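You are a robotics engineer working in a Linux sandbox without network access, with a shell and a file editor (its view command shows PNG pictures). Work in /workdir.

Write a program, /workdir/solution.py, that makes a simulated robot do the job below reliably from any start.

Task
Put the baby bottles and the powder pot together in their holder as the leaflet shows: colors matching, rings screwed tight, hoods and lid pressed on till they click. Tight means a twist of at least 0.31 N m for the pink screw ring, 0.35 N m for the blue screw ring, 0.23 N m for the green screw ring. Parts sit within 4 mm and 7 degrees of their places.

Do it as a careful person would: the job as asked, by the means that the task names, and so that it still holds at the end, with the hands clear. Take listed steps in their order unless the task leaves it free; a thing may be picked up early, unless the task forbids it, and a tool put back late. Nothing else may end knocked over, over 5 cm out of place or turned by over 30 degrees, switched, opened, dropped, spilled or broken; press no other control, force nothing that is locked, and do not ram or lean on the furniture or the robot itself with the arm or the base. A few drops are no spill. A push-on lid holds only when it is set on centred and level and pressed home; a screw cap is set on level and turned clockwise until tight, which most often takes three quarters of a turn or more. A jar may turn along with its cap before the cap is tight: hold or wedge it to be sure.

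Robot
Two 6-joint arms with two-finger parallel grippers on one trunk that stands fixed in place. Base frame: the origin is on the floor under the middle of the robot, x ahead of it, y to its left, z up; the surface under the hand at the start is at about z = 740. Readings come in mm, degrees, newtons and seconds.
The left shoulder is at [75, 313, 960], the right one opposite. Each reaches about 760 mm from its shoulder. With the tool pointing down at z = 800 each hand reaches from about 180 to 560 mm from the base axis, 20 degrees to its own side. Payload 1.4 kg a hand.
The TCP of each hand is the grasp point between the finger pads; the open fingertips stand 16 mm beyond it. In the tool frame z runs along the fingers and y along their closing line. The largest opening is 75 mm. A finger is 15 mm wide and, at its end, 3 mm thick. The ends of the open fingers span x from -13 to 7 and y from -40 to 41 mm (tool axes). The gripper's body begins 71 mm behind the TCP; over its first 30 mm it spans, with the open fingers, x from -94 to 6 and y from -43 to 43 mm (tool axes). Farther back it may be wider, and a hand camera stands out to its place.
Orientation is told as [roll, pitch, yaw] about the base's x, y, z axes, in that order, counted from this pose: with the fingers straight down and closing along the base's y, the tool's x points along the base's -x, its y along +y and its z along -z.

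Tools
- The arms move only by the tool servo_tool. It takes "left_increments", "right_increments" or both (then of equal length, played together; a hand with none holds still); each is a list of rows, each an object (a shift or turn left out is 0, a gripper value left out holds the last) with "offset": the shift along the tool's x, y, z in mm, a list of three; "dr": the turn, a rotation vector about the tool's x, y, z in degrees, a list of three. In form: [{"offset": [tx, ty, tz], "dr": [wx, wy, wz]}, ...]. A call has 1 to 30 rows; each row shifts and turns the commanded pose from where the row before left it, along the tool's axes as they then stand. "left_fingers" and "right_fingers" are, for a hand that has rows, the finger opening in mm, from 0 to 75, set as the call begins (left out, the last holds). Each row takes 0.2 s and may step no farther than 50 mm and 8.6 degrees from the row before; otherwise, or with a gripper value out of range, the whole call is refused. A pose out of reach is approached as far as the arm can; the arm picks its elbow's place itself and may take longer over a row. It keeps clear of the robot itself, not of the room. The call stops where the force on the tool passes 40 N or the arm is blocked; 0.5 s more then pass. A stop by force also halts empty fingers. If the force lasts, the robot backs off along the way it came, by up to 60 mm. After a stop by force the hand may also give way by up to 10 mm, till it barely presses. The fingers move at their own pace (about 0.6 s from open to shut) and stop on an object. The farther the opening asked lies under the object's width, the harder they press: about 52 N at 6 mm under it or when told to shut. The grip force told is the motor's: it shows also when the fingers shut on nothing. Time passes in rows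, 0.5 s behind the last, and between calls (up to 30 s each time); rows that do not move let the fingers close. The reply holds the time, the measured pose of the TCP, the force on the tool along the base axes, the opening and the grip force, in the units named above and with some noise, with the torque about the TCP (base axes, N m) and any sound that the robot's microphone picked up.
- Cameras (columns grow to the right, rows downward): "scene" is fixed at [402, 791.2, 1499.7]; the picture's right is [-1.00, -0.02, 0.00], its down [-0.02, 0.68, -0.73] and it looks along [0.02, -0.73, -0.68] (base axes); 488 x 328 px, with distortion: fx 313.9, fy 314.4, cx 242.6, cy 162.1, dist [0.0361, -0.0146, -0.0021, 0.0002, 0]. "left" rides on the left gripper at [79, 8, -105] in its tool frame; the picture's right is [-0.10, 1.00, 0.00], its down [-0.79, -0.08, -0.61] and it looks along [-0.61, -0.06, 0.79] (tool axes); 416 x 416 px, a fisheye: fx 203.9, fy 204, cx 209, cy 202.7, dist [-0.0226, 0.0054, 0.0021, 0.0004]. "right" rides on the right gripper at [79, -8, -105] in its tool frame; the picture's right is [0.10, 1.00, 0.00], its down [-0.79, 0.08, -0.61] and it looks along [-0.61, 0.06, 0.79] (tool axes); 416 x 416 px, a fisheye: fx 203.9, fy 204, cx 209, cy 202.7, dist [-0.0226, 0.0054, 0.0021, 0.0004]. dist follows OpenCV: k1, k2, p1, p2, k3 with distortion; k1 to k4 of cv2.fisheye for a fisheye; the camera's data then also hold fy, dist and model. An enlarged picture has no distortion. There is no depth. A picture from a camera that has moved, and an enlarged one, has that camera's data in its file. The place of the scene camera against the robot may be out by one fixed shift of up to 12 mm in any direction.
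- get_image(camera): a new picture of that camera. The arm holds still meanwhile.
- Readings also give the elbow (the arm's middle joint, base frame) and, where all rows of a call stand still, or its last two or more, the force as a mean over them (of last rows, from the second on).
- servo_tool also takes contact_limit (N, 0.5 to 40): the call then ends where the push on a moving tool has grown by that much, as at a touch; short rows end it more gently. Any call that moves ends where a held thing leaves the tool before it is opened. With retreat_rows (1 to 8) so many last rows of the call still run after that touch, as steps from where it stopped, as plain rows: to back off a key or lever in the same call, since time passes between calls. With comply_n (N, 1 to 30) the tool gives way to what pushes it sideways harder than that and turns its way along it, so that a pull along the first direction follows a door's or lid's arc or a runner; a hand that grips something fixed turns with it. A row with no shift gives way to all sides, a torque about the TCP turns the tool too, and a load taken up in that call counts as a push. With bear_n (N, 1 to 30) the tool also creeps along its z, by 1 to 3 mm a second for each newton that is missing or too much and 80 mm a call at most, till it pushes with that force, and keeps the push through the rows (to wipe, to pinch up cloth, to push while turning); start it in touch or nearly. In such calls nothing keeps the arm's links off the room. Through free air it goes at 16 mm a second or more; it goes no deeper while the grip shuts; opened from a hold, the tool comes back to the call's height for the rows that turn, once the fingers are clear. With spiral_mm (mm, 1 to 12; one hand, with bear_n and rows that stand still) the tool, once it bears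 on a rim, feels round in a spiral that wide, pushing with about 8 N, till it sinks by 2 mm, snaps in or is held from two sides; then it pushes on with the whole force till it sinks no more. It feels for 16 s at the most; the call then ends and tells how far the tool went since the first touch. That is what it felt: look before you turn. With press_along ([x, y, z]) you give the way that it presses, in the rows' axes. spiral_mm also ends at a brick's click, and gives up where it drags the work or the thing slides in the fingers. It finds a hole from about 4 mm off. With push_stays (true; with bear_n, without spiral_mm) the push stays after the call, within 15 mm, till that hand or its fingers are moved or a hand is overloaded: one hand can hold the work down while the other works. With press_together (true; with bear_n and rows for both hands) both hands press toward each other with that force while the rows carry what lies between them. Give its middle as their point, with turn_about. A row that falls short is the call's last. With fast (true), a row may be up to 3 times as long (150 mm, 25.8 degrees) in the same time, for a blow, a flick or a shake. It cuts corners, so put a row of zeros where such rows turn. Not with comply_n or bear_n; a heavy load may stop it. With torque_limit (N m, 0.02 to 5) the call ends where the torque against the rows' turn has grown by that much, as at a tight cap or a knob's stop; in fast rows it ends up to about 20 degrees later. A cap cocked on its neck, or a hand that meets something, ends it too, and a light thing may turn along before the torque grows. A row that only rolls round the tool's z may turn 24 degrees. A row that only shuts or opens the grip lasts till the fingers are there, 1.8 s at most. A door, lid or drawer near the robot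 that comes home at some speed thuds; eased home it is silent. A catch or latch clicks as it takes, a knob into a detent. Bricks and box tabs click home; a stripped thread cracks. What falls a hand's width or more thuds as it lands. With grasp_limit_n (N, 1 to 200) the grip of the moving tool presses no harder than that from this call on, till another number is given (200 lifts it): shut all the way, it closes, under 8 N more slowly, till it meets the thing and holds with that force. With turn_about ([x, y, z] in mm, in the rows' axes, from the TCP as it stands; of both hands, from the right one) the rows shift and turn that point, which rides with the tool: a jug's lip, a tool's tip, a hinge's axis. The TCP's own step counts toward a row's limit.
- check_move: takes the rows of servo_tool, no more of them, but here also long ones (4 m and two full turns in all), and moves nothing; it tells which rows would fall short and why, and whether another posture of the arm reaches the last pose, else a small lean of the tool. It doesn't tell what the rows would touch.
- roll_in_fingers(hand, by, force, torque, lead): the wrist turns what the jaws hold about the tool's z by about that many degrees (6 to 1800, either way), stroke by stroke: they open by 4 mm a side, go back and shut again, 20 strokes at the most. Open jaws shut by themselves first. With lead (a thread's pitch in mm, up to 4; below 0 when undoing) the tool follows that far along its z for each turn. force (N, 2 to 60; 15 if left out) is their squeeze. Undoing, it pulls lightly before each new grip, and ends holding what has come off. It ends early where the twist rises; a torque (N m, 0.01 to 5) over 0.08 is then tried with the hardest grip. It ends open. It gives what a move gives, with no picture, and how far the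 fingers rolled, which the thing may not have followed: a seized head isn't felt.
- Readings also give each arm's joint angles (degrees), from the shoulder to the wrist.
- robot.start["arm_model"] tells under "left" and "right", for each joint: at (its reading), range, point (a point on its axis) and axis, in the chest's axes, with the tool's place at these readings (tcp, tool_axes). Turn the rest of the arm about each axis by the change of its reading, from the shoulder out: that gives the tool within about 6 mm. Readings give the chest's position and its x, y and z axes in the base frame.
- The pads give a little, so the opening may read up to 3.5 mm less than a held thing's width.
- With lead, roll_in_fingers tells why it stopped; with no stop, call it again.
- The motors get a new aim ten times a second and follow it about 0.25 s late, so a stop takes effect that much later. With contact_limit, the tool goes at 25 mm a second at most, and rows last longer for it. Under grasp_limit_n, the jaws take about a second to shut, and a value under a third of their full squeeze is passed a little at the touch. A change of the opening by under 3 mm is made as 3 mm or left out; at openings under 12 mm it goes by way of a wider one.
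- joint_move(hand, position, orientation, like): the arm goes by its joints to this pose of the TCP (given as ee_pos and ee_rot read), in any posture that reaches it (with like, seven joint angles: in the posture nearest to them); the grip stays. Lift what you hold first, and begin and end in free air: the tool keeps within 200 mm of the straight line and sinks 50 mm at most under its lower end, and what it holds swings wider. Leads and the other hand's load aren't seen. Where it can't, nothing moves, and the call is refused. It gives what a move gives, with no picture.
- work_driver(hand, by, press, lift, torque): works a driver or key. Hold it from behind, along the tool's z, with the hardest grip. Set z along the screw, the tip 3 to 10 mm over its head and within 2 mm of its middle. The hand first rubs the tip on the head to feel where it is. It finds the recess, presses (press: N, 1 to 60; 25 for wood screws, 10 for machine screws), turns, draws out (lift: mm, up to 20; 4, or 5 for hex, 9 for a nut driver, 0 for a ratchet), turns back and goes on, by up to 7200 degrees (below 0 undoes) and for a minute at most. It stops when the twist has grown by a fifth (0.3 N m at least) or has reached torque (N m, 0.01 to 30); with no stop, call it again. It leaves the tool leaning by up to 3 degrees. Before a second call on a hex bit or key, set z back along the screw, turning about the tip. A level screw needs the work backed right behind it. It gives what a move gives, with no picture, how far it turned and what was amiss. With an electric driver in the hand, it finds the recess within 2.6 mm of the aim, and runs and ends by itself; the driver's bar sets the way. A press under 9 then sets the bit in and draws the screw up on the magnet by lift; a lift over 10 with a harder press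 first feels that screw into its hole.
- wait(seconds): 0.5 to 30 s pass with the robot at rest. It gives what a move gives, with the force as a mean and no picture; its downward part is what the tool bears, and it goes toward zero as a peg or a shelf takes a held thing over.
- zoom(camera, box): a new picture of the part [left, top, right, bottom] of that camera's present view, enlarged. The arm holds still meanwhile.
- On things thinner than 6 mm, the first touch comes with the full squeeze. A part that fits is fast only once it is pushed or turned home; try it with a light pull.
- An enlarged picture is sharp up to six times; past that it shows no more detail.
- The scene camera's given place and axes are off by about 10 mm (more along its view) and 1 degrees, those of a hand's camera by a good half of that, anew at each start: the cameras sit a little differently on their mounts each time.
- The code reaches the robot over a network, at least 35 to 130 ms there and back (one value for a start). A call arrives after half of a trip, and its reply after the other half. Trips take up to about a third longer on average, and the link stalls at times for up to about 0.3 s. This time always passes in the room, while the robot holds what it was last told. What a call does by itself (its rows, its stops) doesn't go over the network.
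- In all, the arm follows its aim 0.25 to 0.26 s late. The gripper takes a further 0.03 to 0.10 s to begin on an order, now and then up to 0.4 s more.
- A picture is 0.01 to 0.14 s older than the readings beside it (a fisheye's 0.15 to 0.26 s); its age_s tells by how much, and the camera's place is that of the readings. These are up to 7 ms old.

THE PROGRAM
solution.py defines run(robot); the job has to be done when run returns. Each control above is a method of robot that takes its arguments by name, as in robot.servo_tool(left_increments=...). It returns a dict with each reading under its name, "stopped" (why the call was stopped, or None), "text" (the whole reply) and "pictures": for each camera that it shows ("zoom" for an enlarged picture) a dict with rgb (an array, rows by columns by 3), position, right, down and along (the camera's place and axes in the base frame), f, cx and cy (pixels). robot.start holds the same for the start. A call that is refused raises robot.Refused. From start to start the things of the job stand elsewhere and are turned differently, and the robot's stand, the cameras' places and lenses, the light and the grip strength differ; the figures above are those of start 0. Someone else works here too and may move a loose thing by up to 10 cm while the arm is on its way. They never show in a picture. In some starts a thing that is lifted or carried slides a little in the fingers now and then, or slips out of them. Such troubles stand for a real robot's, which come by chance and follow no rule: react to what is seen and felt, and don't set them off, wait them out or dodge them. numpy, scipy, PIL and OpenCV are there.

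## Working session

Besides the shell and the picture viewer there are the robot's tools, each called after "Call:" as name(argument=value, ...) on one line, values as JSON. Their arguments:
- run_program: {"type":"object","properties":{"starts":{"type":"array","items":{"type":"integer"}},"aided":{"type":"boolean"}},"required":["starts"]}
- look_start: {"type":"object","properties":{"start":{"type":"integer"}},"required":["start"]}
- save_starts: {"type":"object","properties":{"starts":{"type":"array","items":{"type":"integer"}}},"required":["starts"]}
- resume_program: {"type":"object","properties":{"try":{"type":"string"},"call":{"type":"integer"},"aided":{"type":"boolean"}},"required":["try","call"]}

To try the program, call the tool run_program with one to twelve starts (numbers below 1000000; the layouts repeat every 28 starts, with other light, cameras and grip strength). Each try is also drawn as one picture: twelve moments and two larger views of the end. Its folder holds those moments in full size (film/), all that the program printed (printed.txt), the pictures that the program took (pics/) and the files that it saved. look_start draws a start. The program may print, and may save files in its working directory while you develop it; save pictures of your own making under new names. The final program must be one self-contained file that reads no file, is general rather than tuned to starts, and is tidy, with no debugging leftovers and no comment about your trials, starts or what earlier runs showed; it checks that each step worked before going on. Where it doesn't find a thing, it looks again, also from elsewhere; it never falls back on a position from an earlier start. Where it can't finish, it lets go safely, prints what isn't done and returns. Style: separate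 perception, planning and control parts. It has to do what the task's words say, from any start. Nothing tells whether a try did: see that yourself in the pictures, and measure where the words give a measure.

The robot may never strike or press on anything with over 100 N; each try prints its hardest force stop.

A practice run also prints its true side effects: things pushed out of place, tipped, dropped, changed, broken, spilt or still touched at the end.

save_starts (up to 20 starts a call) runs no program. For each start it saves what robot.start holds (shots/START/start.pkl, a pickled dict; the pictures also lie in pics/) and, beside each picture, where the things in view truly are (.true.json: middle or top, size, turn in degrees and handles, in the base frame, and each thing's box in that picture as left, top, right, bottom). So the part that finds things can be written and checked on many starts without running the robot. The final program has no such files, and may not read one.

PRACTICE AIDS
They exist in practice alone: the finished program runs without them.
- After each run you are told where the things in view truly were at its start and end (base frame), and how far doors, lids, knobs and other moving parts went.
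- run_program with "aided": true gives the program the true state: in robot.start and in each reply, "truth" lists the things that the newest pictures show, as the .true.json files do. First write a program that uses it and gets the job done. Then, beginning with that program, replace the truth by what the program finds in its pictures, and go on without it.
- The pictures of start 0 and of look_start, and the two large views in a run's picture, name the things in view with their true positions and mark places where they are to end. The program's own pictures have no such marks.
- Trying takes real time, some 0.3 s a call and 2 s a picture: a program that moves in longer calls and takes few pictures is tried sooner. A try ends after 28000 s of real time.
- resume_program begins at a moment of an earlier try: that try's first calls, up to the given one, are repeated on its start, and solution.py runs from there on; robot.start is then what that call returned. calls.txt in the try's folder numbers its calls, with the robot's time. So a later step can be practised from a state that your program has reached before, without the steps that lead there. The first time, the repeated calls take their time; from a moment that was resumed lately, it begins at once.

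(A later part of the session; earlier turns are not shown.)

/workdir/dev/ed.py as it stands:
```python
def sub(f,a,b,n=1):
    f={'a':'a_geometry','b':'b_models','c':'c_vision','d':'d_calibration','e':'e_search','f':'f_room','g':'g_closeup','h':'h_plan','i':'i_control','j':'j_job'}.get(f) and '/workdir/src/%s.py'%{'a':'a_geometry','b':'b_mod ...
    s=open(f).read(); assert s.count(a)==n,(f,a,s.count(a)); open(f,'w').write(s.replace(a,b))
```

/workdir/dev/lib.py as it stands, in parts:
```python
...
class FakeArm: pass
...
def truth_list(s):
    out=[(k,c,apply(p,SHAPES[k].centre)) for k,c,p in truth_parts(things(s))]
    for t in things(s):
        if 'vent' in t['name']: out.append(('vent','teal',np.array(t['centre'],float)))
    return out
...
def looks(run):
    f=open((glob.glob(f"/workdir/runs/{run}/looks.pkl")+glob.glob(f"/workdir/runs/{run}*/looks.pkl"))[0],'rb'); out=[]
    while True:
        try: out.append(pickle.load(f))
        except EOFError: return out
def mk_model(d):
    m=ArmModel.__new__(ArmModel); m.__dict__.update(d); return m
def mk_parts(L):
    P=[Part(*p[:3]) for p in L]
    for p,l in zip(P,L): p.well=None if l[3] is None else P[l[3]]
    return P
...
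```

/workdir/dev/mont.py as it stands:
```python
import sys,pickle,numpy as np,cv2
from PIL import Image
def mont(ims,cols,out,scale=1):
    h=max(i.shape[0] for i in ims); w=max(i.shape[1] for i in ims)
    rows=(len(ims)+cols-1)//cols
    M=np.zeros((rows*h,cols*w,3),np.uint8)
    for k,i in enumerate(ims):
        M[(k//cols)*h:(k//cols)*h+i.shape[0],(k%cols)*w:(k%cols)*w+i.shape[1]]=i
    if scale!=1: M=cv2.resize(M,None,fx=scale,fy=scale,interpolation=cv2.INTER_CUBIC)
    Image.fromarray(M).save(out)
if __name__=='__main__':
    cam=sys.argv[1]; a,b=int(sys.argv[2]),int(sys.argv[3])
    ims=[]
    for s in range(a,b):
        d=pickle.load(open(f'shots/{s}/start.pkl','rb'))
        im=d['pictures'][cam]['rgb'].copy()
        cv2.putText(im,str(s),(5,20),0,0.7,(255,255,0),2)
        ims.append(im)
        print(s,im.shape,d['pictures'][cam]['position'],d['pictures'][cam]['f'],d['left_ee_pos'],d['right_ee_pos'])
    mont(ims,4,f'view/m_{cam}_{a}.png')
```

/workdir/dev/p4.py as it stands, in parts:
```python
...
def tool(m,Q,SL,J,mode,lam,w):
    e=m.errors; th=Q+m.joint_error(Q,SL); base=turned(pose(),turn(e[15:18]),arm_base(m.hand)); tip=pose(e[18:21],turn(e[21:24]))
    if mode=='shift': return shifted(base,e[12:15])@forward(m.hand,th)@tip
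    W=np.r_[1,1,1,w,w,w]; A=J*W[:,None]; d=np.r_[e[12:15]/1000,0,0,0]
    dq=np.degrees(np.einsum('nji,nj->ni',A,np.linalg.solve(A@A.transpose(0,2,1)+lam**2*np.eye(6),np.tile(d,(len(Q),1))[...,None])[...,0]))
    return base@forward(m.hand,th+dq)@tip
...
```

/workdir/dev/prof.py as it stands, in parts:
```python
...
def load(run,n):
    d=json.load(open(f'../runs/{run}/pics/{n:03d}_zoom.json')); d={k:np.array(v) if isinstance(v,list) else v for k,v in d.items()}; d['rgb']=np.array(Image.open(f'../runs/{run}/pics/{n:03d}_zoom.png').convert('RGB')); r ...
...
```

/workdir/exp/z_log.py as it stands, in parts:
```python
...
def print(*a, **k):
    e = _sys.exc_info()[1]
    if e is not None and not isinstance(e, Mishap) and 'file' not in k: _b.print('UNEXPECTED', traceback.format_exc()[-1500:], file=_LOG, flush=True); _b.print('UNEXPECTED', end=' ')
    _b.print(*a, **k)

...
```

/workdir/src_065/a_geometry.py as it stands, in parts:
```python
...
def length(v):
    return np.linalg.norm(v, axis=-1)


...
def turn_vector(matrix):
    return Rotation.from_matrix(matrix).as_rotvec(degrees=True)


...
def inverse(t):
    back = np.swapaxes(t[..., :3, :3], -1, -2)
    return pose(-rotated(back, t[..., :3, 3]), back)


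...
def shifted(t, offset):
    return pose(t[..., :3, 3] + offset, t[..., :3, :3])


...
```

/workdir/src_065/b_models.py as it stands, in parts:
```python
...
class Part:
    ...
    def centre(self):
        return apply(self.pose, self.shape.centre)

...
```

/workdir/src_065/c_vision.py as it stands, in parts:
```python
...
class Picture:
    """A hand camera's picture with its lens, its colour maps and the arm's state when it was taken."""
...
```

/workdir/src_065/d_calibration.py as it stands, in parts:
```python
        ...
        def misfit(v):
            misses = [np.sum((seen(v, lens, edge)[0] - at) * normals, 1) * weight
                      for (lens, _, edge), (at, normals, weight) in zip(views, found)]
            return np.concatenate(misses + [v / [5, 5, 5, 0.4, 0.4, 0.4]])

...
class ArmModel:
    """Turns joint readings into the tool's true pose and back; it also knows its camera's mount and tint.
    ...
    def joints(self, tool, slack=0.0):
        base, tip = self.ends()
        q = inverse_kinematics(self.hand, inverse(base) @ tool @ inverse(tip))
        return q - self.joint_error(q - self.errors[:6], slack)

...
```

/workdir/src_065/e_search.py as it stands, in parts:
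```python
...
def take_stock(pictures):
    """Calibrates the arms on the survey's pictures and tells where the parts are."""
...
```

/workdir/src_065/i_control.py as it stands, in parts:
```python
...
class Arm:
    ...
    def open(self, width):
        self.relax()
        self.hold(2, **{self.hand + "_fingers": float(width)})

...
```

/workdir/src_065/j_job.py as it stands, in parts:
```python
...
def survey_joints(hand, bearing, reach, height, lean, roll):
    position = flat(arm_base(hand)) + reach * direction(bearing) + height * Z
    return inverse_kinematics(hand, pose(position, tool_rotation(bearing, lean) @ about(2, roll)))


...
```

```bash
cd /workdir/dev; cat > p9.py <<'E'
from lib import *
np.set_printoptions(precision=2, suppress=True, linewidth=220)
out=pickle.load(open('p7.pkl','rb')); E={(r,h):e for r,h,n,c,q,e,x in out}
A=np.array(list(E.values())); s=np.array([SIDE[h] for r,h in E])
print(len(A)); print('mean',A.mean(0)); print('std',A.std(0))
for hand in (1,-1): print(hand,A[s==hand].mean(0))
for name,y in (('dx',A[:,12]),('dy*s',A[:,13]*s),('dz',A[:,14])):
    F=np.c_[np.ones(len(A)),A[:,3:6]]; c=np.linalg.lstsq(F,y,rcond=None)[0]; print(name,c,'res',(y-F@c).std())
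print(sorted({r for r,h in E}))
E
OMP_NUM_THREADS=1 python3 p9.py; ls /workdir/runs | tail -70 | tr '\n' ' '; cat /workdir/exp/z_log.py
```

```text
51
mean [-0.18 -0.03  0.31  0.4  -0.57 -1.36  0.    0.04  0.    0.33  0.2  -0.    2.68  0.32 -2.58 -0.09 -0.66 -0.   -0.54  0.34 -1.02 -0.07 -0.3  -0.02]
std [ 0.39  0.37  0.38  2.63  1.34  2.35  0.    0.01  0.02  0.1   0.18  0.   10.59  2.27  2.36  0.12  0.33  0.    0.28  0.23  0.79  0.25  0.11  0.02]
1 [-0.13 -0.03  0.23  0.4  -0.39 -1.06  0.    0.04 -0.    0.35  0.18 -0.    2.41  0.06 -2.3  -0.05 -0.55  0.   -0.53  0.3  -0.76  0.15 -0.29 -0.02]
-1 [-0.23 -0.03  0.4   0.4  -0.76 -1.67  0.    0.04  0.    0.31  0.22 -0.    2.97  0.59 -2.87 -0.12 -0.79 -0.   -0.55  0.39 -1.3  -0.31 -0.3  -0.03]
dx [ 1.04  3.98  0.14 -0.08] res 1.5508724895599328
dy*s [-0.   -0.01 -1.21  0.69] res 1.0933659419692472
dz [-2.26 -0.6   0.06  0.03] res 1.7259315715202348
['058_start44', '058_start68', '060_start82', '060_start84', '060_start85', '060_start86', '060_start90', '060_start92', '060_start95', '060_start99', '061_start101', '061_start102', '061_start93', '061_start94', '061_start97', '061_start98', '065_start123', '065_start67', '066_start103', '066_start105', '066_start107', '066_start108', '066_start109', '066_start111', '066_start128', '066_start235']
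050_start4 051_start1 051_start4 052_start20 052_start3 052_start4 053_start2 054_start33 054_start35 054_start39 054_start40 055_start39 055_start40 056_start43 056_start44 056_start67 056_start68 057_start44 057_start68 058_start44 058_start68 059_start78 060_start82 060_start84 060_start85 060_start86 060_start90 060_start92 060_start95 060_start99 061_start101 061_start102 061_start114 061_start123 061_start93 061_start94 061_start97 061_start98 062_start123 062_start67 062_start95 063_start11 063_start123 063_start151 063_start179 063_start207 063_start39 063_start67 063_start95 064_start123 064_start151 064_start179 064_start207 064_start67 064_start95 065_start123 065_start151 065_start179 065_start207 065_start67 065_start95 066_start103 066_start105 066_start107 066_start108 066_start109 066_start111 066_start128 066_start235 067_start128 

# ---------------------------------------------------------------- development log
import pickle, time as _time, functools, traceback, os, copy
np.set_printoptions(precision=1, suppress=True, linewidth=220)
_LOG = open('log.txt', 'w'); _PICS = open('looks.pkl', 'wb'); _S = dict(calls=0, job=None, depth=0, pics=0, truth=None)
def log(*a):
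    j = _S['job']; t = j.body.reply['time'] if j else 0
    print('%6.1f #%d' % (t, _S['calls']), '  ' * _S['depth'], *a, file=_LOG, flush=True)
def _lean(T): return int(round(np.degrees(np.arcsin(-T[2, 0]))))
def _fmt(v):
    if isinstance(v, Part): return '%s@%s/%.0f' % (v.name, v.centre.round(1), angle_between(v.axis, Z))
    if isinstance(v, Arm): return v.hand[0].upper()
    if isinstance(v, Carry): return 'Carry(%s %s%s lean %d -> %s %s lean %d cost %.1f)' % (v.hand, _fmt(v.part), '' if v.handling is HANDLING[v.part.kind] else ' SPARE', _lean(v.part.frame @ v.grasp), 'seat' if v.goal.well else 'rest', v.goal.centre.round(), _lean(v.end), v.cost)
    if isinstance(v, np.ndarray) and v.shape == (4, 4): return 'T%s yaw %d lean %d' % (v[:3, 3].round(1), heading(-v[:3, 0]), _lean(v))
    if isinstance(v, np.ndarray): return str(v.round(1)) if v.size < 7 else 'arr%s' % (v.shape,)
    if isinstance(v, (tuple, list)): return '(' + ', '.join(_fmt(x) for x in v[:5]) + ')'
    if isinstance(v, float): return '%.2f' % v
    if isinstance(v, Picture): return 'pic%d' % getattr(v, 'number', -1)
    if isinstance(v, Fit): return 'Fit q%.2f s%.2f' % (v.quality, v.share)
    if isinstance(v, Sighting): return 'Sight %.2f %s' % (v.score, _fmt(v.part))
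    return str(v)[:60]
def _wrap(cls, name, after=None):
    f = getattr(cls, name)
    @functools.wraps(f)
    def g(self, *a, **k):
        log(name, *[_fmt(x) for x in a]); _S['depth'] += 1
        try: r = f(self, *a, **k)
        except Mishap as e: log('MISHAP', e); raise
        finally: _S['depth'] -= 1
        extra = after(self, *a) if after else ''
        if r is not None or extra: log(' ', name, '->', _fmt(r), extra or '')
        return r
    setattr(cls, name, g)
def _true(point, n=1):
    T = _S['truth'] or []
    T = sorted(T, key=lambda t: length(np.array(t['centre']) - point))[:n]
    return ' '.join('[%s %s yaw %s tilt %s z%s]' % (t['name'], t['centre'], t['yaw'], t['tilt'], t['foot_top_z']) for t in T)
_call = Body.call
_JL = open('joints.txt', 'w')
def _logged_call(self, control, ways=None, **k):
    r = _call(self, control, ways, **k); _S['calls'] += 1
    if r.get('truth'): _S['truth'] = r['truth']
    if control == 'servo_tool':
        special = {x: (v if isinstance(v, bool) else np.round(v, 2)) for x, v in k.items() if not x.endswith(('increments','along'))}
        for h in SIDE:
            if h + '_increments' in k and (r['stopped'] or r.get('heard') or set(special) - {'left_fingers', 'right_fingers'}):
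                a = self.arms[h]
                log('.', h[0], len(k[h + '_increments']), ' '.join('%s=%s' % x for x in special.items()), _fmt(a.tool), 'F', r.get(h + '_mean force', r[h + '_ft_force']), 'M', r[h + '_ft_torque'], 'w', a.opening, 'gf', r[h + '_grasp_force'], r.get('heard') or '', (r['stopped'] or '')[:70],
                    {x: v for x, v in r.items() if not x.startswith(('left', 'right', 'chest', 'stop')) and x not in ('stopped', 'text', 'time', 'truth', 'pictures', 'heard')} or '')
    return r
Body.call = _logged_call
_pinit = Picture.__init__
def _logged_picture(self, data, arm):
    _pinit(self, data, arm); j = _S['job']; self.number = _S['pics']; _S['pics'] += 1
    d = dict(data); d['rgb'] = cv2.imencode('.png', data['rgb'])[1]
    parts = [(p.kind, p.colour, p.pose, j.parts.index(p.well) if p.well else None) for p in j.parts] if j else []
    pickle.dump(dict(n=self.number, data=d, hand=arm.hand, q=arm.q, slack=arm.slack, w=arm.opening, model=dict(arm.model.__dict__), parts=parts, truth=_S['truth'], held=j.parts.index(j.hold.part) if j and j.hold else None), _PICS); _PICS.flush()
Picture.__init__ = _logged_picture
def _wrapf(name, show):
    f = globals()[name]
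    def g(*a, **k):
        r = f(*a, **k); s = show(r, *a)
        if s: log('~', name, s)
        return r
    globals()[name] = g
_wrapf('fit_tilted', lambda r, pic, part, *a: '%s %s d%s score %.2f %s' % (_fmt(pic), _fmt(r[0]), (r[0].centre - part.centre).round(1), r[1], _true(r[0].centre)))
_wrapf('overlap', lambda r, pic, part, *a: part.well is not None and not pic.lens.fisheye and _S['job'].hold is not None and '%s %.2f' % (part.kind, r))
_wrapf('judge', lambda r, pic, part, *a: not pic.lens.fisheye and '%s %s d%s %s' % (_fmt(pic), _fmt(r), (r.part.centre - part.centre).round(1), _true(r.part.centre)))
_wrapf('fit_parts', lambda r, pic, parts, *a: not pic.lens.fisheye and (len(parts) > 1 or parts[0].kind == 'well' or np.array_equal(a[1], (10, 10, 2.0)) or np.array_equal(a[1], (4, 4, 2.0))) and _S['job'] and _S['job'].planner and '%s %s %s d%s' % (_fmt(pic), [p.kind for p in parts], _fmt(r), (apply(r.motion, parts[-1].centre) - parts[-1].centre).round(1)))
_review = review
def review(picture, parts, carried):
    before = [p.centre for p in parts]; _review(picture, parts, carried)
    moved = ['%s %s' % (p.name, (p.centre - b).round()) for p, b in zip(parts, before) if length(p.centre - b) > 9]
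    if moved: log('~ review', _fmt(picture), 'moved', moved)
for _n in ('take_stock', 'look_round', 'take', 'relay', 'seat', 'sight_seat', 'press', 'tighten', 'screw_down', 'steady', 'twist', 'press_home', 'let_go', 'lower_on', 'inspect', 'put_away', 'put_aside', 'put_down_here'):
    _wrap(Job, _n)
_wrap(Job, 'look_at_held', lambda j, arm: 'inside %s axis %s' % (j.hold.inside[:3, 3].round(1), (100 * j.hold.inside[:3, 2]).round()))
_lo = Job.is_down
def _lower(self, arm, seat):
    r = _lo(self, arm, seat); log('  is_down', r); log('  lowered', ((arm.tool @ self.hold.inside)[:3, 3] - seat).round(1)); return r
Job.is_down = _lower
_so = Job.slide_on
def _slide_on(self, arm, seat):
    def tr():
        T = self.body.call('get_image', camera=arm.hand).get('truth') if AIDED else None
        if not T: return ''
        c = (arm.tool @ self.hold.inside)[:3, 3]; near = lambda k: min([t for t in T if k in t['name']], key=lambda t: length(flat(np.array(t['centre']) - c)), default=None)
        t, v = near('teat'), near('vent')
        ax = unit(flat(arm.tool[:3, 0])); R = np.array([ax, np.cross(Z, ax)])
        return '?' if t is None or v is None else 'd%s tilt %d/%d z%d' % ((R @ (np.array(t['centre']) - v['centre'])).round().astype(int), t['tilt'], v['tilt'], t['foot_top_z'][0])
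    w = arm.opening; a = tr(); log('before', a); z = (arm.tool @ self.hold.inside)[2, 3] - seat[2] + 7; r = _so(self, arm, seat); log('SLIDE', r, 'z %.1f %.1f' % (z, (arm.tool @ self.hold.inside)[2, 3] - seat[2] + 7), 'lean', _lean(arm.tool), 'q3 %.0f' % arm.q[2], 'w', w, arm.opening, 'gf', arm.reading('grasp_force'), '|', a, '|', tr()); return r
Job.slide_on = _slide_on
_ror = Job.rest_on_rim
def _rest_on_rim(arm, place, depth):
    z0 = arm.tool[2, 3]; r = _ror(arm, place, depth); log('REST asked %.1f went %.1f datum %+.1f F' % (depth, z0 - arm.tool[2, 3], (r - place)[2, 3]), arm.reading('ft_force'), 'foot z %.1f' % r[2, 3]); return r
Job.rest_on_rim = staticmethod(_rest_on_rim)
_ls = Job.look_at_seat
def _look_at_seat(self, arm, well, seat):
    n = _S['pics']; r = _ls(self, arm, well, seat); log('GATE pic%d' % n, self.hold.part.kind, 'prior', seat.round(2).tolist(), 'd', (r - seat).round(1)); return r
Job.look_at_seat = _look_at_seat
_ex = Body.exert
def _exert(self, efforts):
    r = _ex(self, efforts)
    for h, e in efforts.items():
        a = self.arms[h]; log('. push', h[0], '%.0f' % length(e[1]), _fmt(a.tool), 'F', a.reading('ft_force'), 'w', a.opening, self.reply.get('heard') or '', r or '')
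    return r
Body.exert = _exert
_ds = Job.descend
def _descend(self, arm, tool, height):
    c = _S['calls']
    try: _ds(self, arm, tool, height)
    finally: log('DESC', (arm.tool - tool)[:3, 3].round(1), 'q3 %.0f' % arm.q[2], 'droop', arm.droop.round(1), 'calls', _S['calls'] - c, 'grace', self.planner.grace)
Job.descend = _descend
_mv = Body.move
def _move(self, routes, *a, **k):
    r = _mv(self, routes, *a, **k)
    if r == FELL_SHORT: log('SHORT', {h: (self.arms[h].q - routes[h][-1]).round(1) for h in routes}, {h: self.arms[h].q for h in routes})
    return r
Body.move = _move
_centre = Arm.centre
def _logged_centre(self, point, target, within, *more):
    a = (target - apply(self.tool, point)).round(1); c = _S['calls']; _centre(self, point, target, within, *more)
    log('centre', a, '->', (target - apply(self.tool, point)).round(1), _S['calls'] - c)
Arm.centre = _logged_centre
_step = Job.step
def _logged_step(self):
    state = {k: v for k, v in self.__dict__.items() if k not in ('body', 'arms')}
    arms = {h: {k: v for k, v in a.__dict__.items() if k != 'body'} for h, a in self.arms.items()}
    def plain(o):
        return o
    if not os.path.exists('room.pkl'): pickle.dump(self.planner.room.__dict__, open('room.pkl', 'wb'))
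    P = self.parts
    pickle.dump(dict(parts=[(p.kind, p.colour, p.pose, P.index(p.well) if p.well else None, p in self.fast, self.hops[p]) for p in P], front=self.planner.front,
                     failures=dict(self.failures), surveys=self.surveys, unsure=self.unsure, holder_set=self.holder_set,
                     arms={h: dict(model=dict(a.model.__dict__), lens=dict(a.lens.__dict__), q=a.q, slack=a.slack, droop=a.droop, trail=a.trail) for h, a in self.arms.items()}),
                open('state_%d.pkl' % _S['calls'], 'wb'))
    log('=== step, cpu %.0f' % _time.process_time())
    if STOP_AT and STOP_AT(self): return False
    return _step(self)
Job.step = _logged_step
STOP_AT = lambda job: sum(job.failures.values()) > 7; RESUME = None; AIDED = True
def _resumed(robot, folder, call):
    st = pickle.load(open(f'{folder}/state_{call}.pkl', 'rb')); first = robot.start
    start = pickle.load(open('/workdir/shots/0/start.pkl', 'rb'))
    robot.start = dict(robot.wait(seconds=0.5), pictures=start['pictures']); job = Job(robot); _S['calls'] = call + 1
    for h, a in job.arms.items():
        d = st['arms'][h]; a.model.__dict__.update(d['model']); a.lens.__dict__.update(d['lens']); a.slack, a.droop, a.trail = d['slack'], d['droop'], d['trail']
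    job.parts[:] = [Part(*p[:3]) for p in st['parts']]
    for p, (_, _, _, w, fast, hops) in zip(job.parts, st['parts']):
        p.well = None if w is None else job.parts[w]; job.hops[p] = hops
        if fast: job.fast.add(p)
    room = Room.__new__(Room); room.__dict__ = pickle.load(open(f'{folder}/room.pkl', 'rb'))
    job.planner = Planner({h: a.model for h, a in job.arms.items()}, room, job.parts); job.planner.front = st['front']
    job.surveys, job.unsure, job.holder_set = st['surveys'], st['unsure'], st['holder_set']
    job.take_stock = lambda: None
    return job
def run(robot):
    job = _resumed(robot, *RESUME) if RESUME else Job(robot); _S['job'] = job
    try: job.assemble()
    except Mishap as mishap: print(f"Stopping: {mishap}")
    except Exception: traceback.print_exc(file=_LOG); _LOG.flush(); print(traceback.format_exc()[-900:])
    job.report(); print('time %.0f calls %d cpu %.0f' % (job.body.reply['time'], _S['calls'], _time.process_time()))
import sys as _sys, builtins as _b
def print(*a, **k):
    e = _sys.exc_info()[1]
    if e is not None and not isinstance(e, Mishap) and 'file' not in k: _b.print('UNEXPECTED', traceback.format_exc()[-1500:], file=_LOG, flush=True); _b.print('UNEXPECTED', end=' ')
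    _b.print(*a, **k)

_play = Body.play
def _logged_play(self, steps, ways=None, **o):
    before = {h: (self.arms[h].q.copy(), self.arms[h].aim if self.arms[h].command is not None else np.full(6, np.nan), self.arms[h].slack.copy()) for h in steps}
    r = _play(self, steps, ways, **o); who = _sys._getframe(1).f_code.co_name
    for h in steps:
        a = self.arms[h]; aim = a.aim if a.command is not None else np.full(6, np.nan)
        _b.print(_S['calls'], h, who, len(steps[h]), int(a.effort is IDLE), *np.round(np.r_[before[h][0], before[h][1], before[h][2], a.q, aim, a.way, a.droop, a.trail], 3), file=_JL, flush=True)
    return r
Body.play = _logged_play
```

```bash
cd /workdir/dev; cat > p10.py <<'E'
from lib import *
for s in list(SURVEY)+[(0,420,1025,20,0),(0,430,1025,24,0),(0,440,1025,26,0),(0,440,1020,28,0),(0,430,1020,24,0)]:
    for h in SIDE:
        for way in (1,-1):
            q=survey_joints(h,s[0],s[1],s[2],s[3],way*s[4]); print(q.round(),end=' ')
    print(s)
E
OMP_NUM_THREADS=1 python3 p10.py
```

```text
[-0. -0. 99. 73. 90.  0.] [-0. -0. 99. 73. 90.  0.] [ 0. -0. 99. 73. 90. -0.] [ 0. -0. 99. 73. 90. -0.] (0, 260, 1000, 8, 0)
[-10.  -8. 107.  73.  91. -60.] [-30.  -8. 107.  73.  89.  60.] [ 10.  -8. 107.  73.  89.  60.] [ 30.  -8. 107.  73.  91. -60.] (20, 250, 1000, 8, 70)
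[-35.   3.  93.  70.  90.  -0.] [-35.   3.  93.  70.  90.  -0.] [35.  3. 93. 70. 90.  0.] [35.  3. 93. 70. 90.  0.] (35, 300, 1015, 14, 0)
[-28.  28.  63.  65.  88.  65.] [-16.  28.  63.  65.  92. -65.] [ 28.  28.  63.  65.  92. -65.] [16. 28. 63. 65. 88. 65.] (22, 470, 1025, 24, -70)
[ -9.  26.  67.  64.  92. -74.] [-21.  26.  67.  64.  88.  74.] [ 9. 26. 67. 64. 88. 74.] [ 21.  26.  67.  64.  92. -74.] (15, 470, 1025, 24, 80)
[-0. 40. 40. 80. 90.  0.] [-0. 40. 40. 80. 90.  0.] [ 0. 40. 40. 80. 90. -0.] [ 0. 40. 40. 80. 90. -0.] (0, 460, 1025, 20, 0)
[ 9. 26. 67. 64. 88. 74.] [ 21.  26.  67.  64.  92. -74.] [ -9.  26.  67.  64.  92. -74.] [-21.  26.  67.  64.  88.  74.] (-15, 470, 1025, 24, -80)
[ 28.  28.  63.  65.  92. -65.] [16. 28. 63. 65. 88. 65.] [-28.  28.  63.  65.  88.  65.] [-16.  28.  63.  65.  92. -65.] (-22, 470, 1025, 24, 70)
[35.  3. 93. 70. 90.  0.] [35.  3. 93. 70. 90.  0.] [-35.   3.  93.  70.  90.  -0.] [-35.   3.  93.  70.  90.  -0.] (-35, 300, 1015, 14, 0)
[ 10.  -8. 107.  73.  89.  60.] [ 30.  -8. 107.  73.  91. -60.] [-10.  -8. 107.  73.  91. -60.] [-30.  -8. 107.  73.  89.  60.] (-20, 250, 1000, 8, -70)
[-0. 26. 62. 72. 90.  0.] [-0. 26. 62. 72. 90.  0.] [ 0. 26. 62. 72. 90. -0.] [ 0. 26. 62. 72. 90. -0.] (0, 420, 1025, 20, 0)
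[-0. 24. 66. 66. 90.  0.] [-0. 24. 66. 66. 90.  0.] [ 0. 24. 66. 66. 90. -0.] [ 0. 24. 66. 66. 90. -0.] (0, 430, 1025, 24, 0)
[-0. 24. 66. 64. 90.  0.] [-0. 24. 66. 64. 90.  0.] [ 0. 24. 66. 64. 90. -0.] [ 0. 24. 66. 64. 90. -0.] (0, 440, 1025, 26, 0)
[-0. 22. 71. 59. 90.  0.] [-0. 22. 71. 59. 90.  0.] [ 0. 22. 71. 59. 90. -0.] [ 0. 22. 71. 59. 90. -0.] (0, 440, 1020, 28, 0)
[-0. 24. 67. 65. 90.  0.] [-0. 24. 67. 65. 90.  0.] [ 0. 24. 67. 65. 90. -0.] [ 0. 24. 67. 65. 90. -0.] (0, 430, 1020, 24, 0)
```

```bash
cd /workdir/dev; cat > e1.py <<'E'
from ed import sub
sub('j', "(15, 470, 1025, 24, 80), (0, 460, 1025, 20, 0),", "(15, 470, 1025, 24, 80), (0, 430, 1025, 24, 0),")
sub('d', '''    USUAL = np.array([0, 0, 0, 0, 0, 0, 0, 0.03, 0, 0.3, 0, 0, 0, 0, 0, 0, 0, 0, 0, 0, 0, 0, 0, 0], float)
    SPREAD = np.array([0.7, 0.8, 1.2, 2.2, 2.2, 2.2, 0.01, 0.04, 0.15, 0.4, 0.5, 0.01,
                       10, 8, 5, 0.2, 0.4, 0.01, 1, 1, 2, 0.3, 0.3, 0.3])
''', '''    USUAL = np.array([-0.2, 0, 0.3, 0, 0, 0, 0, 0.04, 0, 0.32, 0.2, 0,
                      1, 0, -2.3, -0.1, -0.65, 0, -0.5, 0.35, -1, 0, -0.3, 0])
    SPREAD = np.array([0.5, 0.5, 0.6, 3.5, 2.2, 3.5, 0.01, 0.02, 0.04, 0.15, 0.25, 0.01,
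                       3, 2.5, 2.5, 0.2, 0.4, 0.01, 0.6, 0.6, 1.2, 0.3, 0.2, 0.2])
''')
sub('d', '''        self.hand, self.mount = hand, mount
        self.errors, self.tint = self.USUAL.copy(), WOOD_TINT

''', '''        self.hand, self.mount, self.tint = hand, mount, WOOD_TINT
        self.terms, self.errors = np.zeros_like(self.USUAL), self.USUAL

    def adjust(self, terms):
        """Sets the errors in units of their spread. The wrist's offsets turn the tool but hardly shift its TCP."""
        self.terms, self.errors = terms.copy(), self.USUAL + self.SPREAD * terms
        pitch, swing, roll = self.errors[3:6]
        self.errors[12:15] += [4.0 * pitch, SIDE[self.hand] * (0.7 * roll - 1.2 * swing), -0.6 * pitch]

''')
sub('e', '''            model.errors = model.USUAL + model.SPREAD * terms
            known[key]''', '''            model.adjust(terms)
            known[key]''')
sub('e', '''    def misfit(x):
        terms, centres''', '''    def misfit(x, scale):
        terms, centres''')
sub('e', '''        return np.concatenate([across.ravel(), deep.ravel(), (centres[:, 2] - levels) / loose, terms])

    x = np.concatenate([(m.errors - m.USUAL) / m.SPREAD for m in models] + [np.zeros(spots.size)])
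    for loss, scale in (("soft_l1", 3.0), ("cauchy", 2.5)):
        x = least_squares(misfit, x, loss=loss, f_scale=scale, max_nfev=25, ftol=1e-4).x
        known.clear()
    for model, terms in zip(models, x[:len(models) * size].reshape(-1, size)):
        model.errors = model.USUAL + model.SPREAD * terms
''', '''        misses = np.concatenate([across.ravel(), deep.ravel(), (centres[:, 2] - levels) / loose])
        return np.r_[np.sign(misses) * scale * np.sqrt(np.log1p((misses / scale) ** 2)), terms]

    x = np.concatenate([model.terms for model in models] + [np.zeros(spots.size)])
    for scale in (10.0, 2.5):
        x = least_squares(misfit, x, args=(scale,), max_nfev=25, ftol=1e-4).x
        known.clear()
    for model, terms in zip(models, x[:len(models) * size].reshape(-1, size)):
        model.adjust(terms)
''')
E
PYTHONPATH=. python3 e1.py
cat > p11.py <<'E'
from lib import *
np.set_printoptions(precision=1, suppress=True, linewidth=220)
TR={(r,h):e for r,h,n,c,q,e,x in pickle.load(open('p7.pkl','rb'))}
def compare(m,t,Q):
    A,B=m.tool(Q),t.tool(Q); d=(A-B)[:,:3,3]
    rot=turn_vector(A[:,:3,:3]@np.swapaxes(B[:,:3,:3],1,2))
    # error of a 70 mm descent, in the true tool's frame
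    Q2=m.joints(shifted(A,-70*Z)); ok=~np.isnan(Q2).any(1)
    dm=(inverse(A)@m.tool(Q2))[ok][:,:3,3]; dt=(inverse(B)@t.tool(Q2))[ok][:,:3,3]
    return 'xy %s±%.1f z %+.1f±%.1f tilt %.2f step %.2f/%.2f'%(d[:,:2].mean(0),length(d[:,:2]-d[:,:2].mean(0)).mean(),d[:,2].mean(),d[:,2].std(),length(rot[:,:2]).mean(),length(dm-dt).mean(),length(dm-dt).max())
for run in sys.argv[1:]:
    s=int(run.split('start')[1]); L=looks(run); first=[x for x in L if x['parts']][0]; t0=time.time()
    old={x['hand']:x['model'] for x in L}; arms={}; pics=[]
    for h in SIDE:
        a=FakeArm(); a.model=ArmModel(h,old[h]['mount']); arms[h]=a
    for x in L:
        if x['parts']: break
        if x['q'][2]<50: continue
        a=arms[x['hand']]; a.q,a.slack,a.opening=x['q'],x['slack'],x['w']; d=dict(x['data']); d['rgb']=cv2.imdecode(d['rgb'],1); pics.append(Picture(d,a))
    parts=take_stock(pics); T=truth_list(s)
    err=[min([length(p.centre-x) for k,c,x in T if (k,c)==(p.kind,p.colour)],default=-1) for p in parts]
    print(run,len(pics),'pics',len(parts),'parts; err max %.1f mean %.1f'%(max(err),np.mean(err)),'%.0fs'%(time.time()-t0))
    for h in SIDE:
        if (run,h) not in TR: continue
        t=mk_model(old[h]); t.errors=TR[run,h]; Q=np.array([x['q'] for x in L if x['hand']==h and x['parts'] and x['q'][2]>45] or [x['q'] for x in L if x['hand']==h])
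        print('   ',h[0],'old',compare(mk_model(old[h]),t,Q),'| new',compare(arms[h].model,t,Q),arms[h].model.errors[3:6],t.errors[3:6],flush=True)
E
export OMP_NUM_THREADS=1
(python3 p11.py 066_start128 066_start103 066_start105 066_start107 066_start108 066_start109 066_start111 066_start235 065_start123 065_start67 058_start44 058_start68 060_start82 > p11a.txt 2>&1 &
python3 p11.py 060_start84 060_start85 060_start86 060_start90 060_start92 060_start95 060_start99 061_start101 061_start102 061_start93 061_start94 061_start97 061_start98 > p11b.txt 2>&1; wait); cat p11a.txt p11b.txt
```

```text
066_start128 20 pics 21 parts; err max 39.2 mean 7.9 23s
    l old xy [-7.8  1.4]±4.3 z +2.5±1.7 tilt 0.57 step 7.22/10.77 | new xy [ 1.2 -0. ]±0.7 z +1.8±0.8 tilt 0.49 step 0.23/0.46 [ 5.6 -1.6 -2. ] [ 5.8 -1.6 -1.9]
    r old xy [-8.6 -0.6]±1.1 z +3.1±0.7 tilt 0.20 step 0.59/1.56 | new xy [ 1.5 -2.1]±0.4 z +1.8±0.6 tilt 0.20 step 0.20/0.39 [-0.5 -0.9 -0.2] [-0.4 -0.9 -0.3]
066_start103 20 pics 21 parts; err max 38.9 mean 7.0 25s
    l old xy [-8.9  3.2]±0.8 z +4.3±1.0 tilt 0.29 step 0.49/0.90 | new xy [2.2 1.8]±0.7 z +3.1±0.8 tilt 0.26 step 0.32/0.55 [ 1.6  1.2 -1.3] [ 1.5  1.1 -1. ]
066_start105 20 pics 21 parts; err max 36.2 mean 6.0 23s
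    l old xy [-9.3  0.8]±0.9 z +2.1±0.2 tilt 0.21 step 0.40/0.65 | new xy [-0.2  0.1]±0.7 z +1.6±0.1 tilt 0.10 step 0.30/0.40 [ 0.5 -0.3 -0.8] [ 0.7 -0.3 -0.7]
    r old xy [-6.8 -0.2]±2.8 z +0.9±1.2 tilt 0.26 step 3.02/4.14 | new xy [ 1.1 -1.7]±1.2 z +1.6±0.3 tilt 0.11 step 0.65/0.79 [ 3.7 -1.9  0.3] [ 3.2 -1.9  0.3]
066_start107 20 pics 21 parts; err max 37.5 mean 6.8 25s
    l old xy [-5.8 -2.8]±1.2 z +2.5±0.4 tilt 0.10 step 1.10/1.33 | new xy [ 0.2 -1. ]±0.5 z +1.7±0.2 tilt 0.19 step 0.50/0.56 [ 0.9 -3.3 -3.2] [ 0.5 -3.4 -3.2]
    r old xy [-8.1 -3.8]±1.0 z +1.7±0.4 tilt 0.24 step 1.02/1.16 | new xy [-0.6 -1.4]±0.6 z +1.2±0.2 tilt 0.07 step 0.26/0.38 [ 2.3 -0.   0. ] [ 2.2 -0.1 -0.1]
066_start108 20 pics 21 parts; err max 37.7 mean 6.2 24s
    l old xy [-0.5  0.4]±0.5 z +1.2±0.4 tilt 0.21 step 0.14/0.27 | new xy [-0.3  0.5]±0.3 z +0.9±0.3 tilt 0.07 step 0.11/0.31 [-1.6  0.2 -0.3] [-1.6  0.3 -0.3]
    r old xy [-0.3 -0.9]±0.9 z +0.7±0.4 tilt 0.12 step 0.72/0.99 | new xy [-0.  -0.5]±0.8 z +0.5±0.3 tilt 0.21 step 0.40/0.54 [ 1.3 -0.1 -0.9] [ 1.  -0.1 -0.9]
066_start109 20 pics 21 parts; err max 38.6 mean 6.1 25s
    l old xy [3.4 1.5]±0.5 z +0.4±0.4 tilt 0.13 step 0.24/0.50 | new xy [ 0.3 -0. ]±0.5 z +0.0±0.3 tilt 0.27 step 0.34/0.59 [-0.3 -0.9 -4.5] [-0.1 -0.9 -4.5]
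    r old xy [4.8 0.8]±1.2 z +0.7±0.5 tilt 0.16 step 1.04/1.29 | new xy [ 1.4 -0.7]±0.6 z -0.1±0.3 tilt 0.07 step 0.53/0.63 [-1.7 -1.3 -2.7] [-2.2 -1.3 -2.7]
066_start111 20 pics 21 parts; err max 38.1 mean 7.6 24s
    l old xy [-4.9  1.5]±0.6 z +1.8±0.4 tilt 0.09 step 0.31/0.59 | new xy [0.7 1.1]±0.4 z +0.8±0.2 tilt 0.13 step 0.42/0.68 [ 1.9 -0.2 -2.5] [ 2.3 -0.1 -2.6]
    r old xy [-3.9 -1.9]±0.9 z +3.9±0.7 tilt 0.26 step 0.37/0.64 | new xy [ 1.  -1.5]±0.7 z +3.2±0.6 tilt 0.17 step 0.24/0.69 [ 0.1  0.4 -2.5] [ 0.   0.3 -2.5]
066_start235 20 pics 21 parts; err max 39.0 mean 6.8 40s
    l old xy [-1.1  1.1]±1.3 z +0.4±0.4 tilt 0.23 step 1.15/1.62 | new xy [-0.2  1.5]±0.8 z +0.2±0.3 tilt 0.12 step 0.14/0.29 [-2.8  0.1 -2.6] [-3.   0.  -2.6]
    r old xy [-2.1 -0.2]±0.9 z +2.0±0.4 tilt 0.27 step 0.40/0.54 | new xy [0.8 0. ]±1.1 z +1.5±0.4 tilt 0.18 step 0.29/0.41 [ 3.6 -2.6 -5.6] [ 3.5 -2.6 -5.6]
065_start123 20 pics 21 parts; err max 39.8 mean 6.8 40s
    l old xy [-0.3  0.8]±3.3 z -3.5±2.0 tilt 2.85 step 2.51/2.78 | new xy [-2.   2.2]±1.0 z +0.8±0.9 tilt 0.56 step 1.14/1.45 [-2.7 -0.1 -2.6] [-1.9  0.  -2.3]
    r old xy [-2.6  1.5]±0.0 z +1.2±0.0 tilt 0.34 step 0.25/0.25 | new xy [-0.9  0.8]±0.0 z -0.8±0.0 tilt 0.45 step 0.08/0.08 [ 3.6 -2.5 -5.6] [ 3.5 -2.5 -5.5]
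065_start67 20 pics 21 parts; err max 39.2 mean 6.6 44s
    l old xy [-1.7 -0.2]±3.3 z -3.0±2.1 tilt 2.80 step 2.73/3.18 | new xy [-3.7  1.7]±1.1 z +0.8±0.8 tilt 0.50 step 0.97/1.18 [-2.8 -0.  -2.7] [-2.   0.  -2.6]
    r old xy [-3.  1.]±0.0 z +0.7±0.0 tilt 0.14 step 0.29/0.29 | new xy [-1.3  0. ]±0.0 z -1.6±0.0 tilt 0.38 step 0.22/0.22 [ 3.5 -2.5 -5.4] [ 3.6 -2.4 -5.4]
058_start44 20 pics 21 parts; err max 38.5 mean 7.0 26s
    l old xy [-6.7  2.6]±4.9 z +1.3±2.8 tilt 0.46 step 7.11/11.31 | new xy [ 0.9 -0.5]±0.6 z +1.2±0.2 tilt 0.13 step 0.28/0.45 [ 5.8 -1.7 -2.1] [ 5.6 -1.7 -2.2]
    r old xy [-9.6 -1.1]±1.3 z +2.1±0.5 tilt 0.16 step 0.79/1.71 | new xy [ 0.6 -2.3]±0.5 z +0.6±0.3 tilt 0.15 step 0.17/0.51 [-0.7 -1.  -0. ] [-0.9 -0.9 -0. ]
058_start68 20 pics 21 parts; err max 40.3 mean 7.0 26s
    l old xy [15.8  4. ]±0.8 z +0.4±0.8 tilt 0.36 step 1.43/1.75 | new xy [0.9 1.6]±0.6 z +0.5±0.5 tilt 0.10 step 0.39/0.49 [-2.2  1.5  1.1] [-2.5  1.4  1.1]
    r old xy [14.3  4.9]±1.4 z -0.2±0.9 tilt 0.15 step 2.30/4.51 | new xy [0.2 3.3]±0.5 z -0.9±0.4 tilt 0.21 step 0.36/0.62 [-6.1 -1.2  0. ] [-6.  -1.3  0. ]
060_start82 20 pics 21 parts; err max 37.9 mean 6.1 24s
    l old xy [-2.4  3.8]±0.9 z +2.4±0.3 tilt 0.07 step 0.68/1.10 | new xy [-0.9  0.4]±0.6 z +2.0±0.3 tilt 0.15 step 0.69/1.23 [ 1.6 -0.9 -5.6] [ 2.3 -0.9 -5.6]
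    r old xy [-0.8  1.2]±0.8 z +1.4±0.4 tilt 0.18 step 0.18/0.32 | new xy [ 0.2 -1.3]±0.4 z +0.8±0.2 tilt 0.09 step 0.10/0.13 [-1.3 -1.1  0.8] [-1.2 -1.1  0.8]
060_start84 20 pics 21 parts; err max 39.2 mean 6.5 23s
    l old xy [-0.5 -0.2]±1.1 z +2.5±0.7 tilt 0.21 step 0.69/1.05 | new xy [-0.2  0.2]±0.7 z +2.0±0.6 tilt 0.27 step 0.27/0.55 [1.1 0.9 1.3] [1.  0.9 1.5]
    r old xy [-1.  -1.5]±0.7 z +2.1±0.4 tilt 0.20 step 0.35/0.64 | new xy [-0.3 -0.4]±0.8 z +0.9±0.4 tilt 0.26 step 0.38/0.54 [-1.2  1.2 -2.4] [-1.6  1.2 -2.4]
060_start85 20 pics 21 parts; err max 40.4 mean 7.3 23s
    l old xy [-4.3 -3.1]±1.2 z +2.3±0.5 tilt 0.12 step 1.08/1.42 | new xy [ 1.2 -0.1]±0.5 z +2.0±0.4 tilt 0.18 step 0.26/0.40 [ 2.9 -1.2  0.6] [ 2.8 -1.2  0.6]
    r old xy [-5.1 -4.4]±0.7 z +2.8±0.6 tilt 0.21 step 0.39/0.65 | new xy [ 0.3 -1.9]±0.5 z +2.3±0.4 tilt 0.26 step 0.24/0.42 [-0.2  0.8 -3.6] [ 0.   0.7 -3.7]
060_start86 20 pics 21 parts; err max 37.9 mean 6.4 24s
    l old xy [3.8 4.1]±1.1 z +0.6±0.3 tilt 0.11 step 0.74/0.94 | new xy [0.  1.3]±0.7 z +0.5±0.4 tilt 0.23 step 0.30/0.43 [ 0.3 -0.9 -3.3] [ 0.1 -0.9 -3.2]
    r old xy [6.1 3.8]±1.3 z +0.6±0.7 tilt 0.13 step 1.09/1.28 | new xy [0.6 0.2]±0.7 z +0.9±0.4 tilt 0.11 step 0.59/1.48 [-2.9 -2.4  0.8] [-2.3 -2.4  0.8]
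060_start90 20 pics 21 parts; err max 37.9 mean 6.5 24s
    l old xy [-1.4  1. ]±0.7 z +2.3±0.3 tilt 0.34 step 0.97/1.27 | new xy [ 1.6 -0. ]±0.3 z +1.3±0.2 tilt 0.18 step 0.31/0.42 [ 0.9 -0.8 -3.6] [ 0.7 -0.7 -3.6]
    r old xy [-1.9  0.8]±1.0 z +0.7±0.4 tilt 0.18 step 1.01/1.59 | new xy [ 1.2 -0.4]±0.5 z +0.4±0.5 tilt 0.17 step 0.26/0.48 [0.6 0.3 0.8] [0.5 0.2 0.7]
060_start92 20 pics 21 parts; err max 39.6 mean 7.2 24s
    l old xy [-6.5  1.7]±1.2 z +3.6±0.5 tilt 0.42 step 0.80/1.12 | new xy [1.6 1.1]±0.6 z +2.4±0.6 tilt 0.32 step 0.28/0.34 [ 0.8  2.  -2.4] [ 0.8  2.  -2.4]
    r old xy [-7.9 -1.8]±2.1 z +3.3±1.3 tilt 0.28 step 2.00/2.94 | new xy [ 0.3 -1.6]±0.7 z +2.5±0.7 tilt 0.38 step 0.39/0.51 [3.3 1.9 0.3] [3.  1.8 0.3]
060_start95 20 pics 21 parts; err max 39.2 mean 6.9 39s
    l old xy [-1.   0.4]±1.4 z +0.5±0.4 tilt 0.28 step 1.34/1.66 | new xy [0.6 0.9]±1.0 z +0.1±0.2 tilt 0.16 step 0.36/0.56 [-2.7 -0.  -2.7] [-3.1 -0.1 -2.6]
    r old xy [-2.2  0.7]±2.0 z +2.3±0.8 tilt 0.18 step 1.84/2.32 | new xy [0.6 1. ]±1.2 z +1.4±0.3 tilt 0.17 step 0.60/0.75 [ 3.6 -2.5 -5.5] [ 3.1 -2.6 -5.5]
060_start99 20 pics 21 parts; err max 38.6 mean 6.3 24s
    l old xy [-0.9  1.4]±0.9 z +0.6±0.4 tilt 0.21 step 0.98/1.66 | new xy [-0.5  0.8]±0.5 z -0.1±0.4 tilt 0.22 step 0.26/0.41 [0.3 0.3 1.6] [0.1 0.5 1.5]
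    r old xy [-0.4 -0.2]±0.7 z +1.0±0.2 tilt 0.11 step 0.16/0.24 | new xy [0.3 0.2]±0.4 z +0.4±0.3 tilt 0.23 step 0.29/0.38 [-0.3 -1.5 -3.6] [-0.  -1.5 -3.5]
061_start101 20 pics 21 parts; err max 36.5 mean 6.3 24s
    l old xy [4.1 0.9]±0.7 z +0.4±0.8 tilt 0.57 step 0.79/1.03 | new xy [0.7 0.3]±0.6 z +0.1±0.6 tilt 0.34 step 0.53/0.74 [-3.9  1.3  0.3] [-4.3  1.2  0.3]
    r old xy [3.9 1.7]±0.9 z -0.1±0.4 tilt 0.13 step 0.72/1.24 | new xy [1.2 1.4]±0.8 z -0.3±0.2 tilt 0.18 step 0.45/0.73 [ 1.9 -1.5 -3.3] [ 1.4 -1.6 -3.3]
061_start102 20 pics 21 parts; err max 41.2 mean 8.2 26s
    l old xy [-7.5 -5.2]±2.3 z +2.3±1.2 tilt 0.37 step 0.92/1.34 | new xy [ 0.5 -1.5]±1.3 z +1.6±1.0 tilt 0.48 step 0.14/0.18 [ 1.4 -2.8  3.2] [ 1.5 -2.8  3.3]
    r old xy [-10.2  -6.9]±1.4 z +1.7±0.6 tilt 0.28 step 0.62/1.15 | new xy [-0.9 -3. ]±0.9 z +1.2±0.5 tilt 0.30 step 0.25/0.50 [3.  0.7 0.5] [3.2 0.7 0.5]
061_start93 20 pics 21 parts; err max 37.5 mean 6.1 23s
    l old xy [ 0.4 -3.3]±1.2 z +0.4±0.3 tilt 0.28 step 0.86/1.26 | new xy [ 1.7 -1.3]±0.7 z -0.1±0.3 tilt 0.17 step 0.38/0.69 [-3.5 -1.2  1.4] [-3.9 -1.3  1.5]
    r old xy [1.2 0.8]±2.2 z +0.6±1.8 tilt 0.18 step 3.25/5.44 | new xy [1.2 1.3]±0.6 z -0.5±0.4 tilt 0.19 step 0.42/0.63 [ 3.9 -1.5 -0.7] [ 3.7 -1.5 -0.7]
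061_start94 20 pics 21 parts; err max 380.0 mean 23.2 27s
    l old xy [-5.7  4.5]±1.3 z +2.7±0.7 tilt 0.33 step 0.96/1.28 | new xy [0.4 3.1]±0.9 z +2.3±0.9 tilt 0.39 step 0.44/0.58 [ 2.8  0.3 -2.4] [ 2.4  0.2 -2.3]
    r old xy [-5.5  0.1]±0.7 z +2.8±0.5 tilt 0.17 step 0.31/0.75 | new xy [ 0.9 -0.7]±0.5 z +1.8±0.3 tilt 0.12 step 0.27/0.47 [ 0.1 -0.1 -2.2] [ 0.  -0.1 -2.1]
061_start97 20 pics 21 parts; err max 34.8 mean 6.1 27s
    l old xy [-1.7  3.8]±2.2 z +0.8±1.4 tilt 0.28 step 3.35/6.65 | new xy [-0.1  1.6]±0.7 z +0.2±0.3 tilt 0.22 step 0.60/0.81 [4.2 1.6 4.7] [4.8 1.5 4.7]
    r old xy [0.2 2.1]±2.1 z -0.2±0.7 tilt 0.30 step 1.18/2.16 | new xy [ 2.1 -0.1]±0.9 z -0.1±0.5 tilt 0.29 step 0.49/0.71 [-3.1 -0.8  1.5] [-3.5 -0.8  1.5]
061_start98 20 pics 21 parts; err max 44.2 mean 8.9 25s
    l old xy [ 6.6 -6.2]±1.1 z +0.9±0.3 tilt 0.18 step 0.47/1.08 | new xy [ 0.9 -2.1]±0.9 z +0.9±0.2 tilt 0.10 step 0.11/0.26 [-0.1 -3.2  1.3] [-0.  -3.2  1.4]
    r old xy [ 6.3 -6.1]±1.7 z +0.4±0.9 tilt 0.34 step 1.21/1.64 | new xy [ 0.6 -2.3]±1.4 z +0.6±0.4 tilt 0.18 step 0.55/0.70 [-3.2  1.4 -2.5] [-3.7  1.3 -2.6]
```

```bash
cd /workdir/dev; sed -i "s/^    for h in SIDE:\n        if (run/XX/" p11.py; python3 - <<'E'
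s=open('p11.py').read()
s=s.replace("    for h in SIDE:\n        if (run,h)","    print('    ',[(p.name,p.centre.round().tolist(),round(e)) for p,e in zip(parts,err) if e>9])\n    if os.environ.get('OLD'): print('   old',[(p.name,p.centre.round().tolist()) for p in mk_parts(first['parts'])]); print([(k,c,x.round().tolist()) for k,c,x in T])\n    for h in SIDE:\n        if (run,h)")
open('p11.py','w').write(s)
E
export OMP_NUM_THREADS=1; OLD=1 python3 p11.py 061_start94 > p11a.txt & python3 p11.py 066_start105; wait; cat p11a.txt
```

```text
066_start105 20 pics 21 parts; err max 36.2 mean 6.0 24s
     [('teal vent', [487.0, -378.0, 759.0], 36), ('teal vent', [532.0, -276.0, 758.0], 34), ('teal vent', [717.0, -108.0, 751.0], 30)]
    l old xy [-9.3  0.8]±0.9 z +2.1±0.2 tilt 0.21 step 0.40/0.65 | new xy [-0.2  0.1]±0.7 z +1.6±0.1 tilt 0.10 step 0.30/0.40 [ 0.5 -0.3 -0.8] [ 0.7 -0.3 -0.7]
    r old xy [-6.8 -0.2]±2.8 z +0.9±1.2 tilt 0.26 step 3.02/4.14 | new xy [ 1.1 -1.7]±1.2 z +1.6±0.3 tilt 0.11 step 0.65/0.79 [ 3.7 -1.9  0.3] [ 3.2 -1.9  0.3]
061_start94 20 pics 21 parts; err max 380.0 mean 23.2 25s
     [('teal vent', [347.0, -249.0, 757.0], 37), ('teal vent', [671.0, -115.0, 759.0], 380), ('teal vent', [576.0, -532.0, 758.0], 38)]
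   old [('pink well', [501.0, 24.0, 768.0]), ('blue well', [501.0, -56.0, 768.0]), ('green well', [502.0, -136.0, 768.0]), ('yellow well', [502.0, -216.0, 768.0]), ('green hood', [460.0, 259.0, 770.0]), ('pink hood', [406.0, 379.0, 770.0]), ('yellow lid', [690.0, 322.0, 746.0]), ('blue hood', [513.0, 355.0, 770.0]), ('amber teat', [360.0, -68.0, 748.0]), ('blue ring', [433.0, -340.0, 755.0]), ('pink ring', [654.0, -240.0, 755.0]), ('teal vent', [341.0, -248.0, 762.0]), ('amber teat', [322.0, -383.0, 748.0]), ('amber teat', [400.0, -425.0, 748.0]), ('green ring', [670.0, -384.0, 755.0]), ('cream pot', [598.0, 23.0, 790.0]), ('pink bottle', [389.0, 179.0, 820.0]), ('green bottle', [393.0, 17.0, 820.0]), ('teal vent', [665.0, -114.0, 757.0]), ('teal vent', [571.0, -532.0, 757.0]), ('blue bottle', [574.0, 239.0, 820.0])]
[('well', 'pink', [505.0, 23.0, 768.0]), ('well', 'blue', [506.0, -57.0, 768.0]), ('well', 'green', [508.0, -137.0, 768.0]), ('well', 'yellow', [509.0, -217.0, 768.0]), ('bottle', 'pink', [395.0, 175.0, 820.0]), ('teat', 'amber', [366.0, -68.0, 748.0]), ('bottle', 'blue', [578.0, 235.0, 820.0]), ('teat', 'amber', [405.0, -424.0, 748.0]), ('bottle', 'green', [397.0, 15.0, 820.0]), ('teat', 'amber', [328.0, -382.0, 748.0]), ('pot', 'cream', [602.0, 22.0, 790.0]), ('ring', 'pink', [658.0, -240.0, 755.0]), ('hood', 'pink', [411.0, 375.0, 770.0]), ('ring', 'blue', [437.0, -339.0, 755.0]), ('hood', 'blue', [518.0, 351.0, 770.0]), ('ring', 'green', [673.0, -383.0, 755.0]), ('hood', 'green', [465.0, 255.0, 770.0]), ('vent', 'teal', [312.0, -239.0, 748.0]), ('vent', 'teal', [590.0, -497.0, 752.0])]
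    l old xy [-5.7  4.5]±1.3 z +2.7±0.7 tilt 0.33 step 0.96/1.28 | new xy [0.4 3.1]±0.9 z +2.3±0.9 tilt 0.39 step 0.44/0.58 [ 2.8  0.3 -2.4] [ 2.4  0.2 -2.3]
    r old xy [-5.5  0.1]±0.7 z +2.8±0.5 tilt 0.17 step 0.31/0.75 | new xy [ 0.9 -0.7]±0.5 z +1.8±0.3 tilt 0.12 step 0.27/0.47 [ 0.1 -0.1 -2.2] [ 0.  -0.1 -2.1]
```

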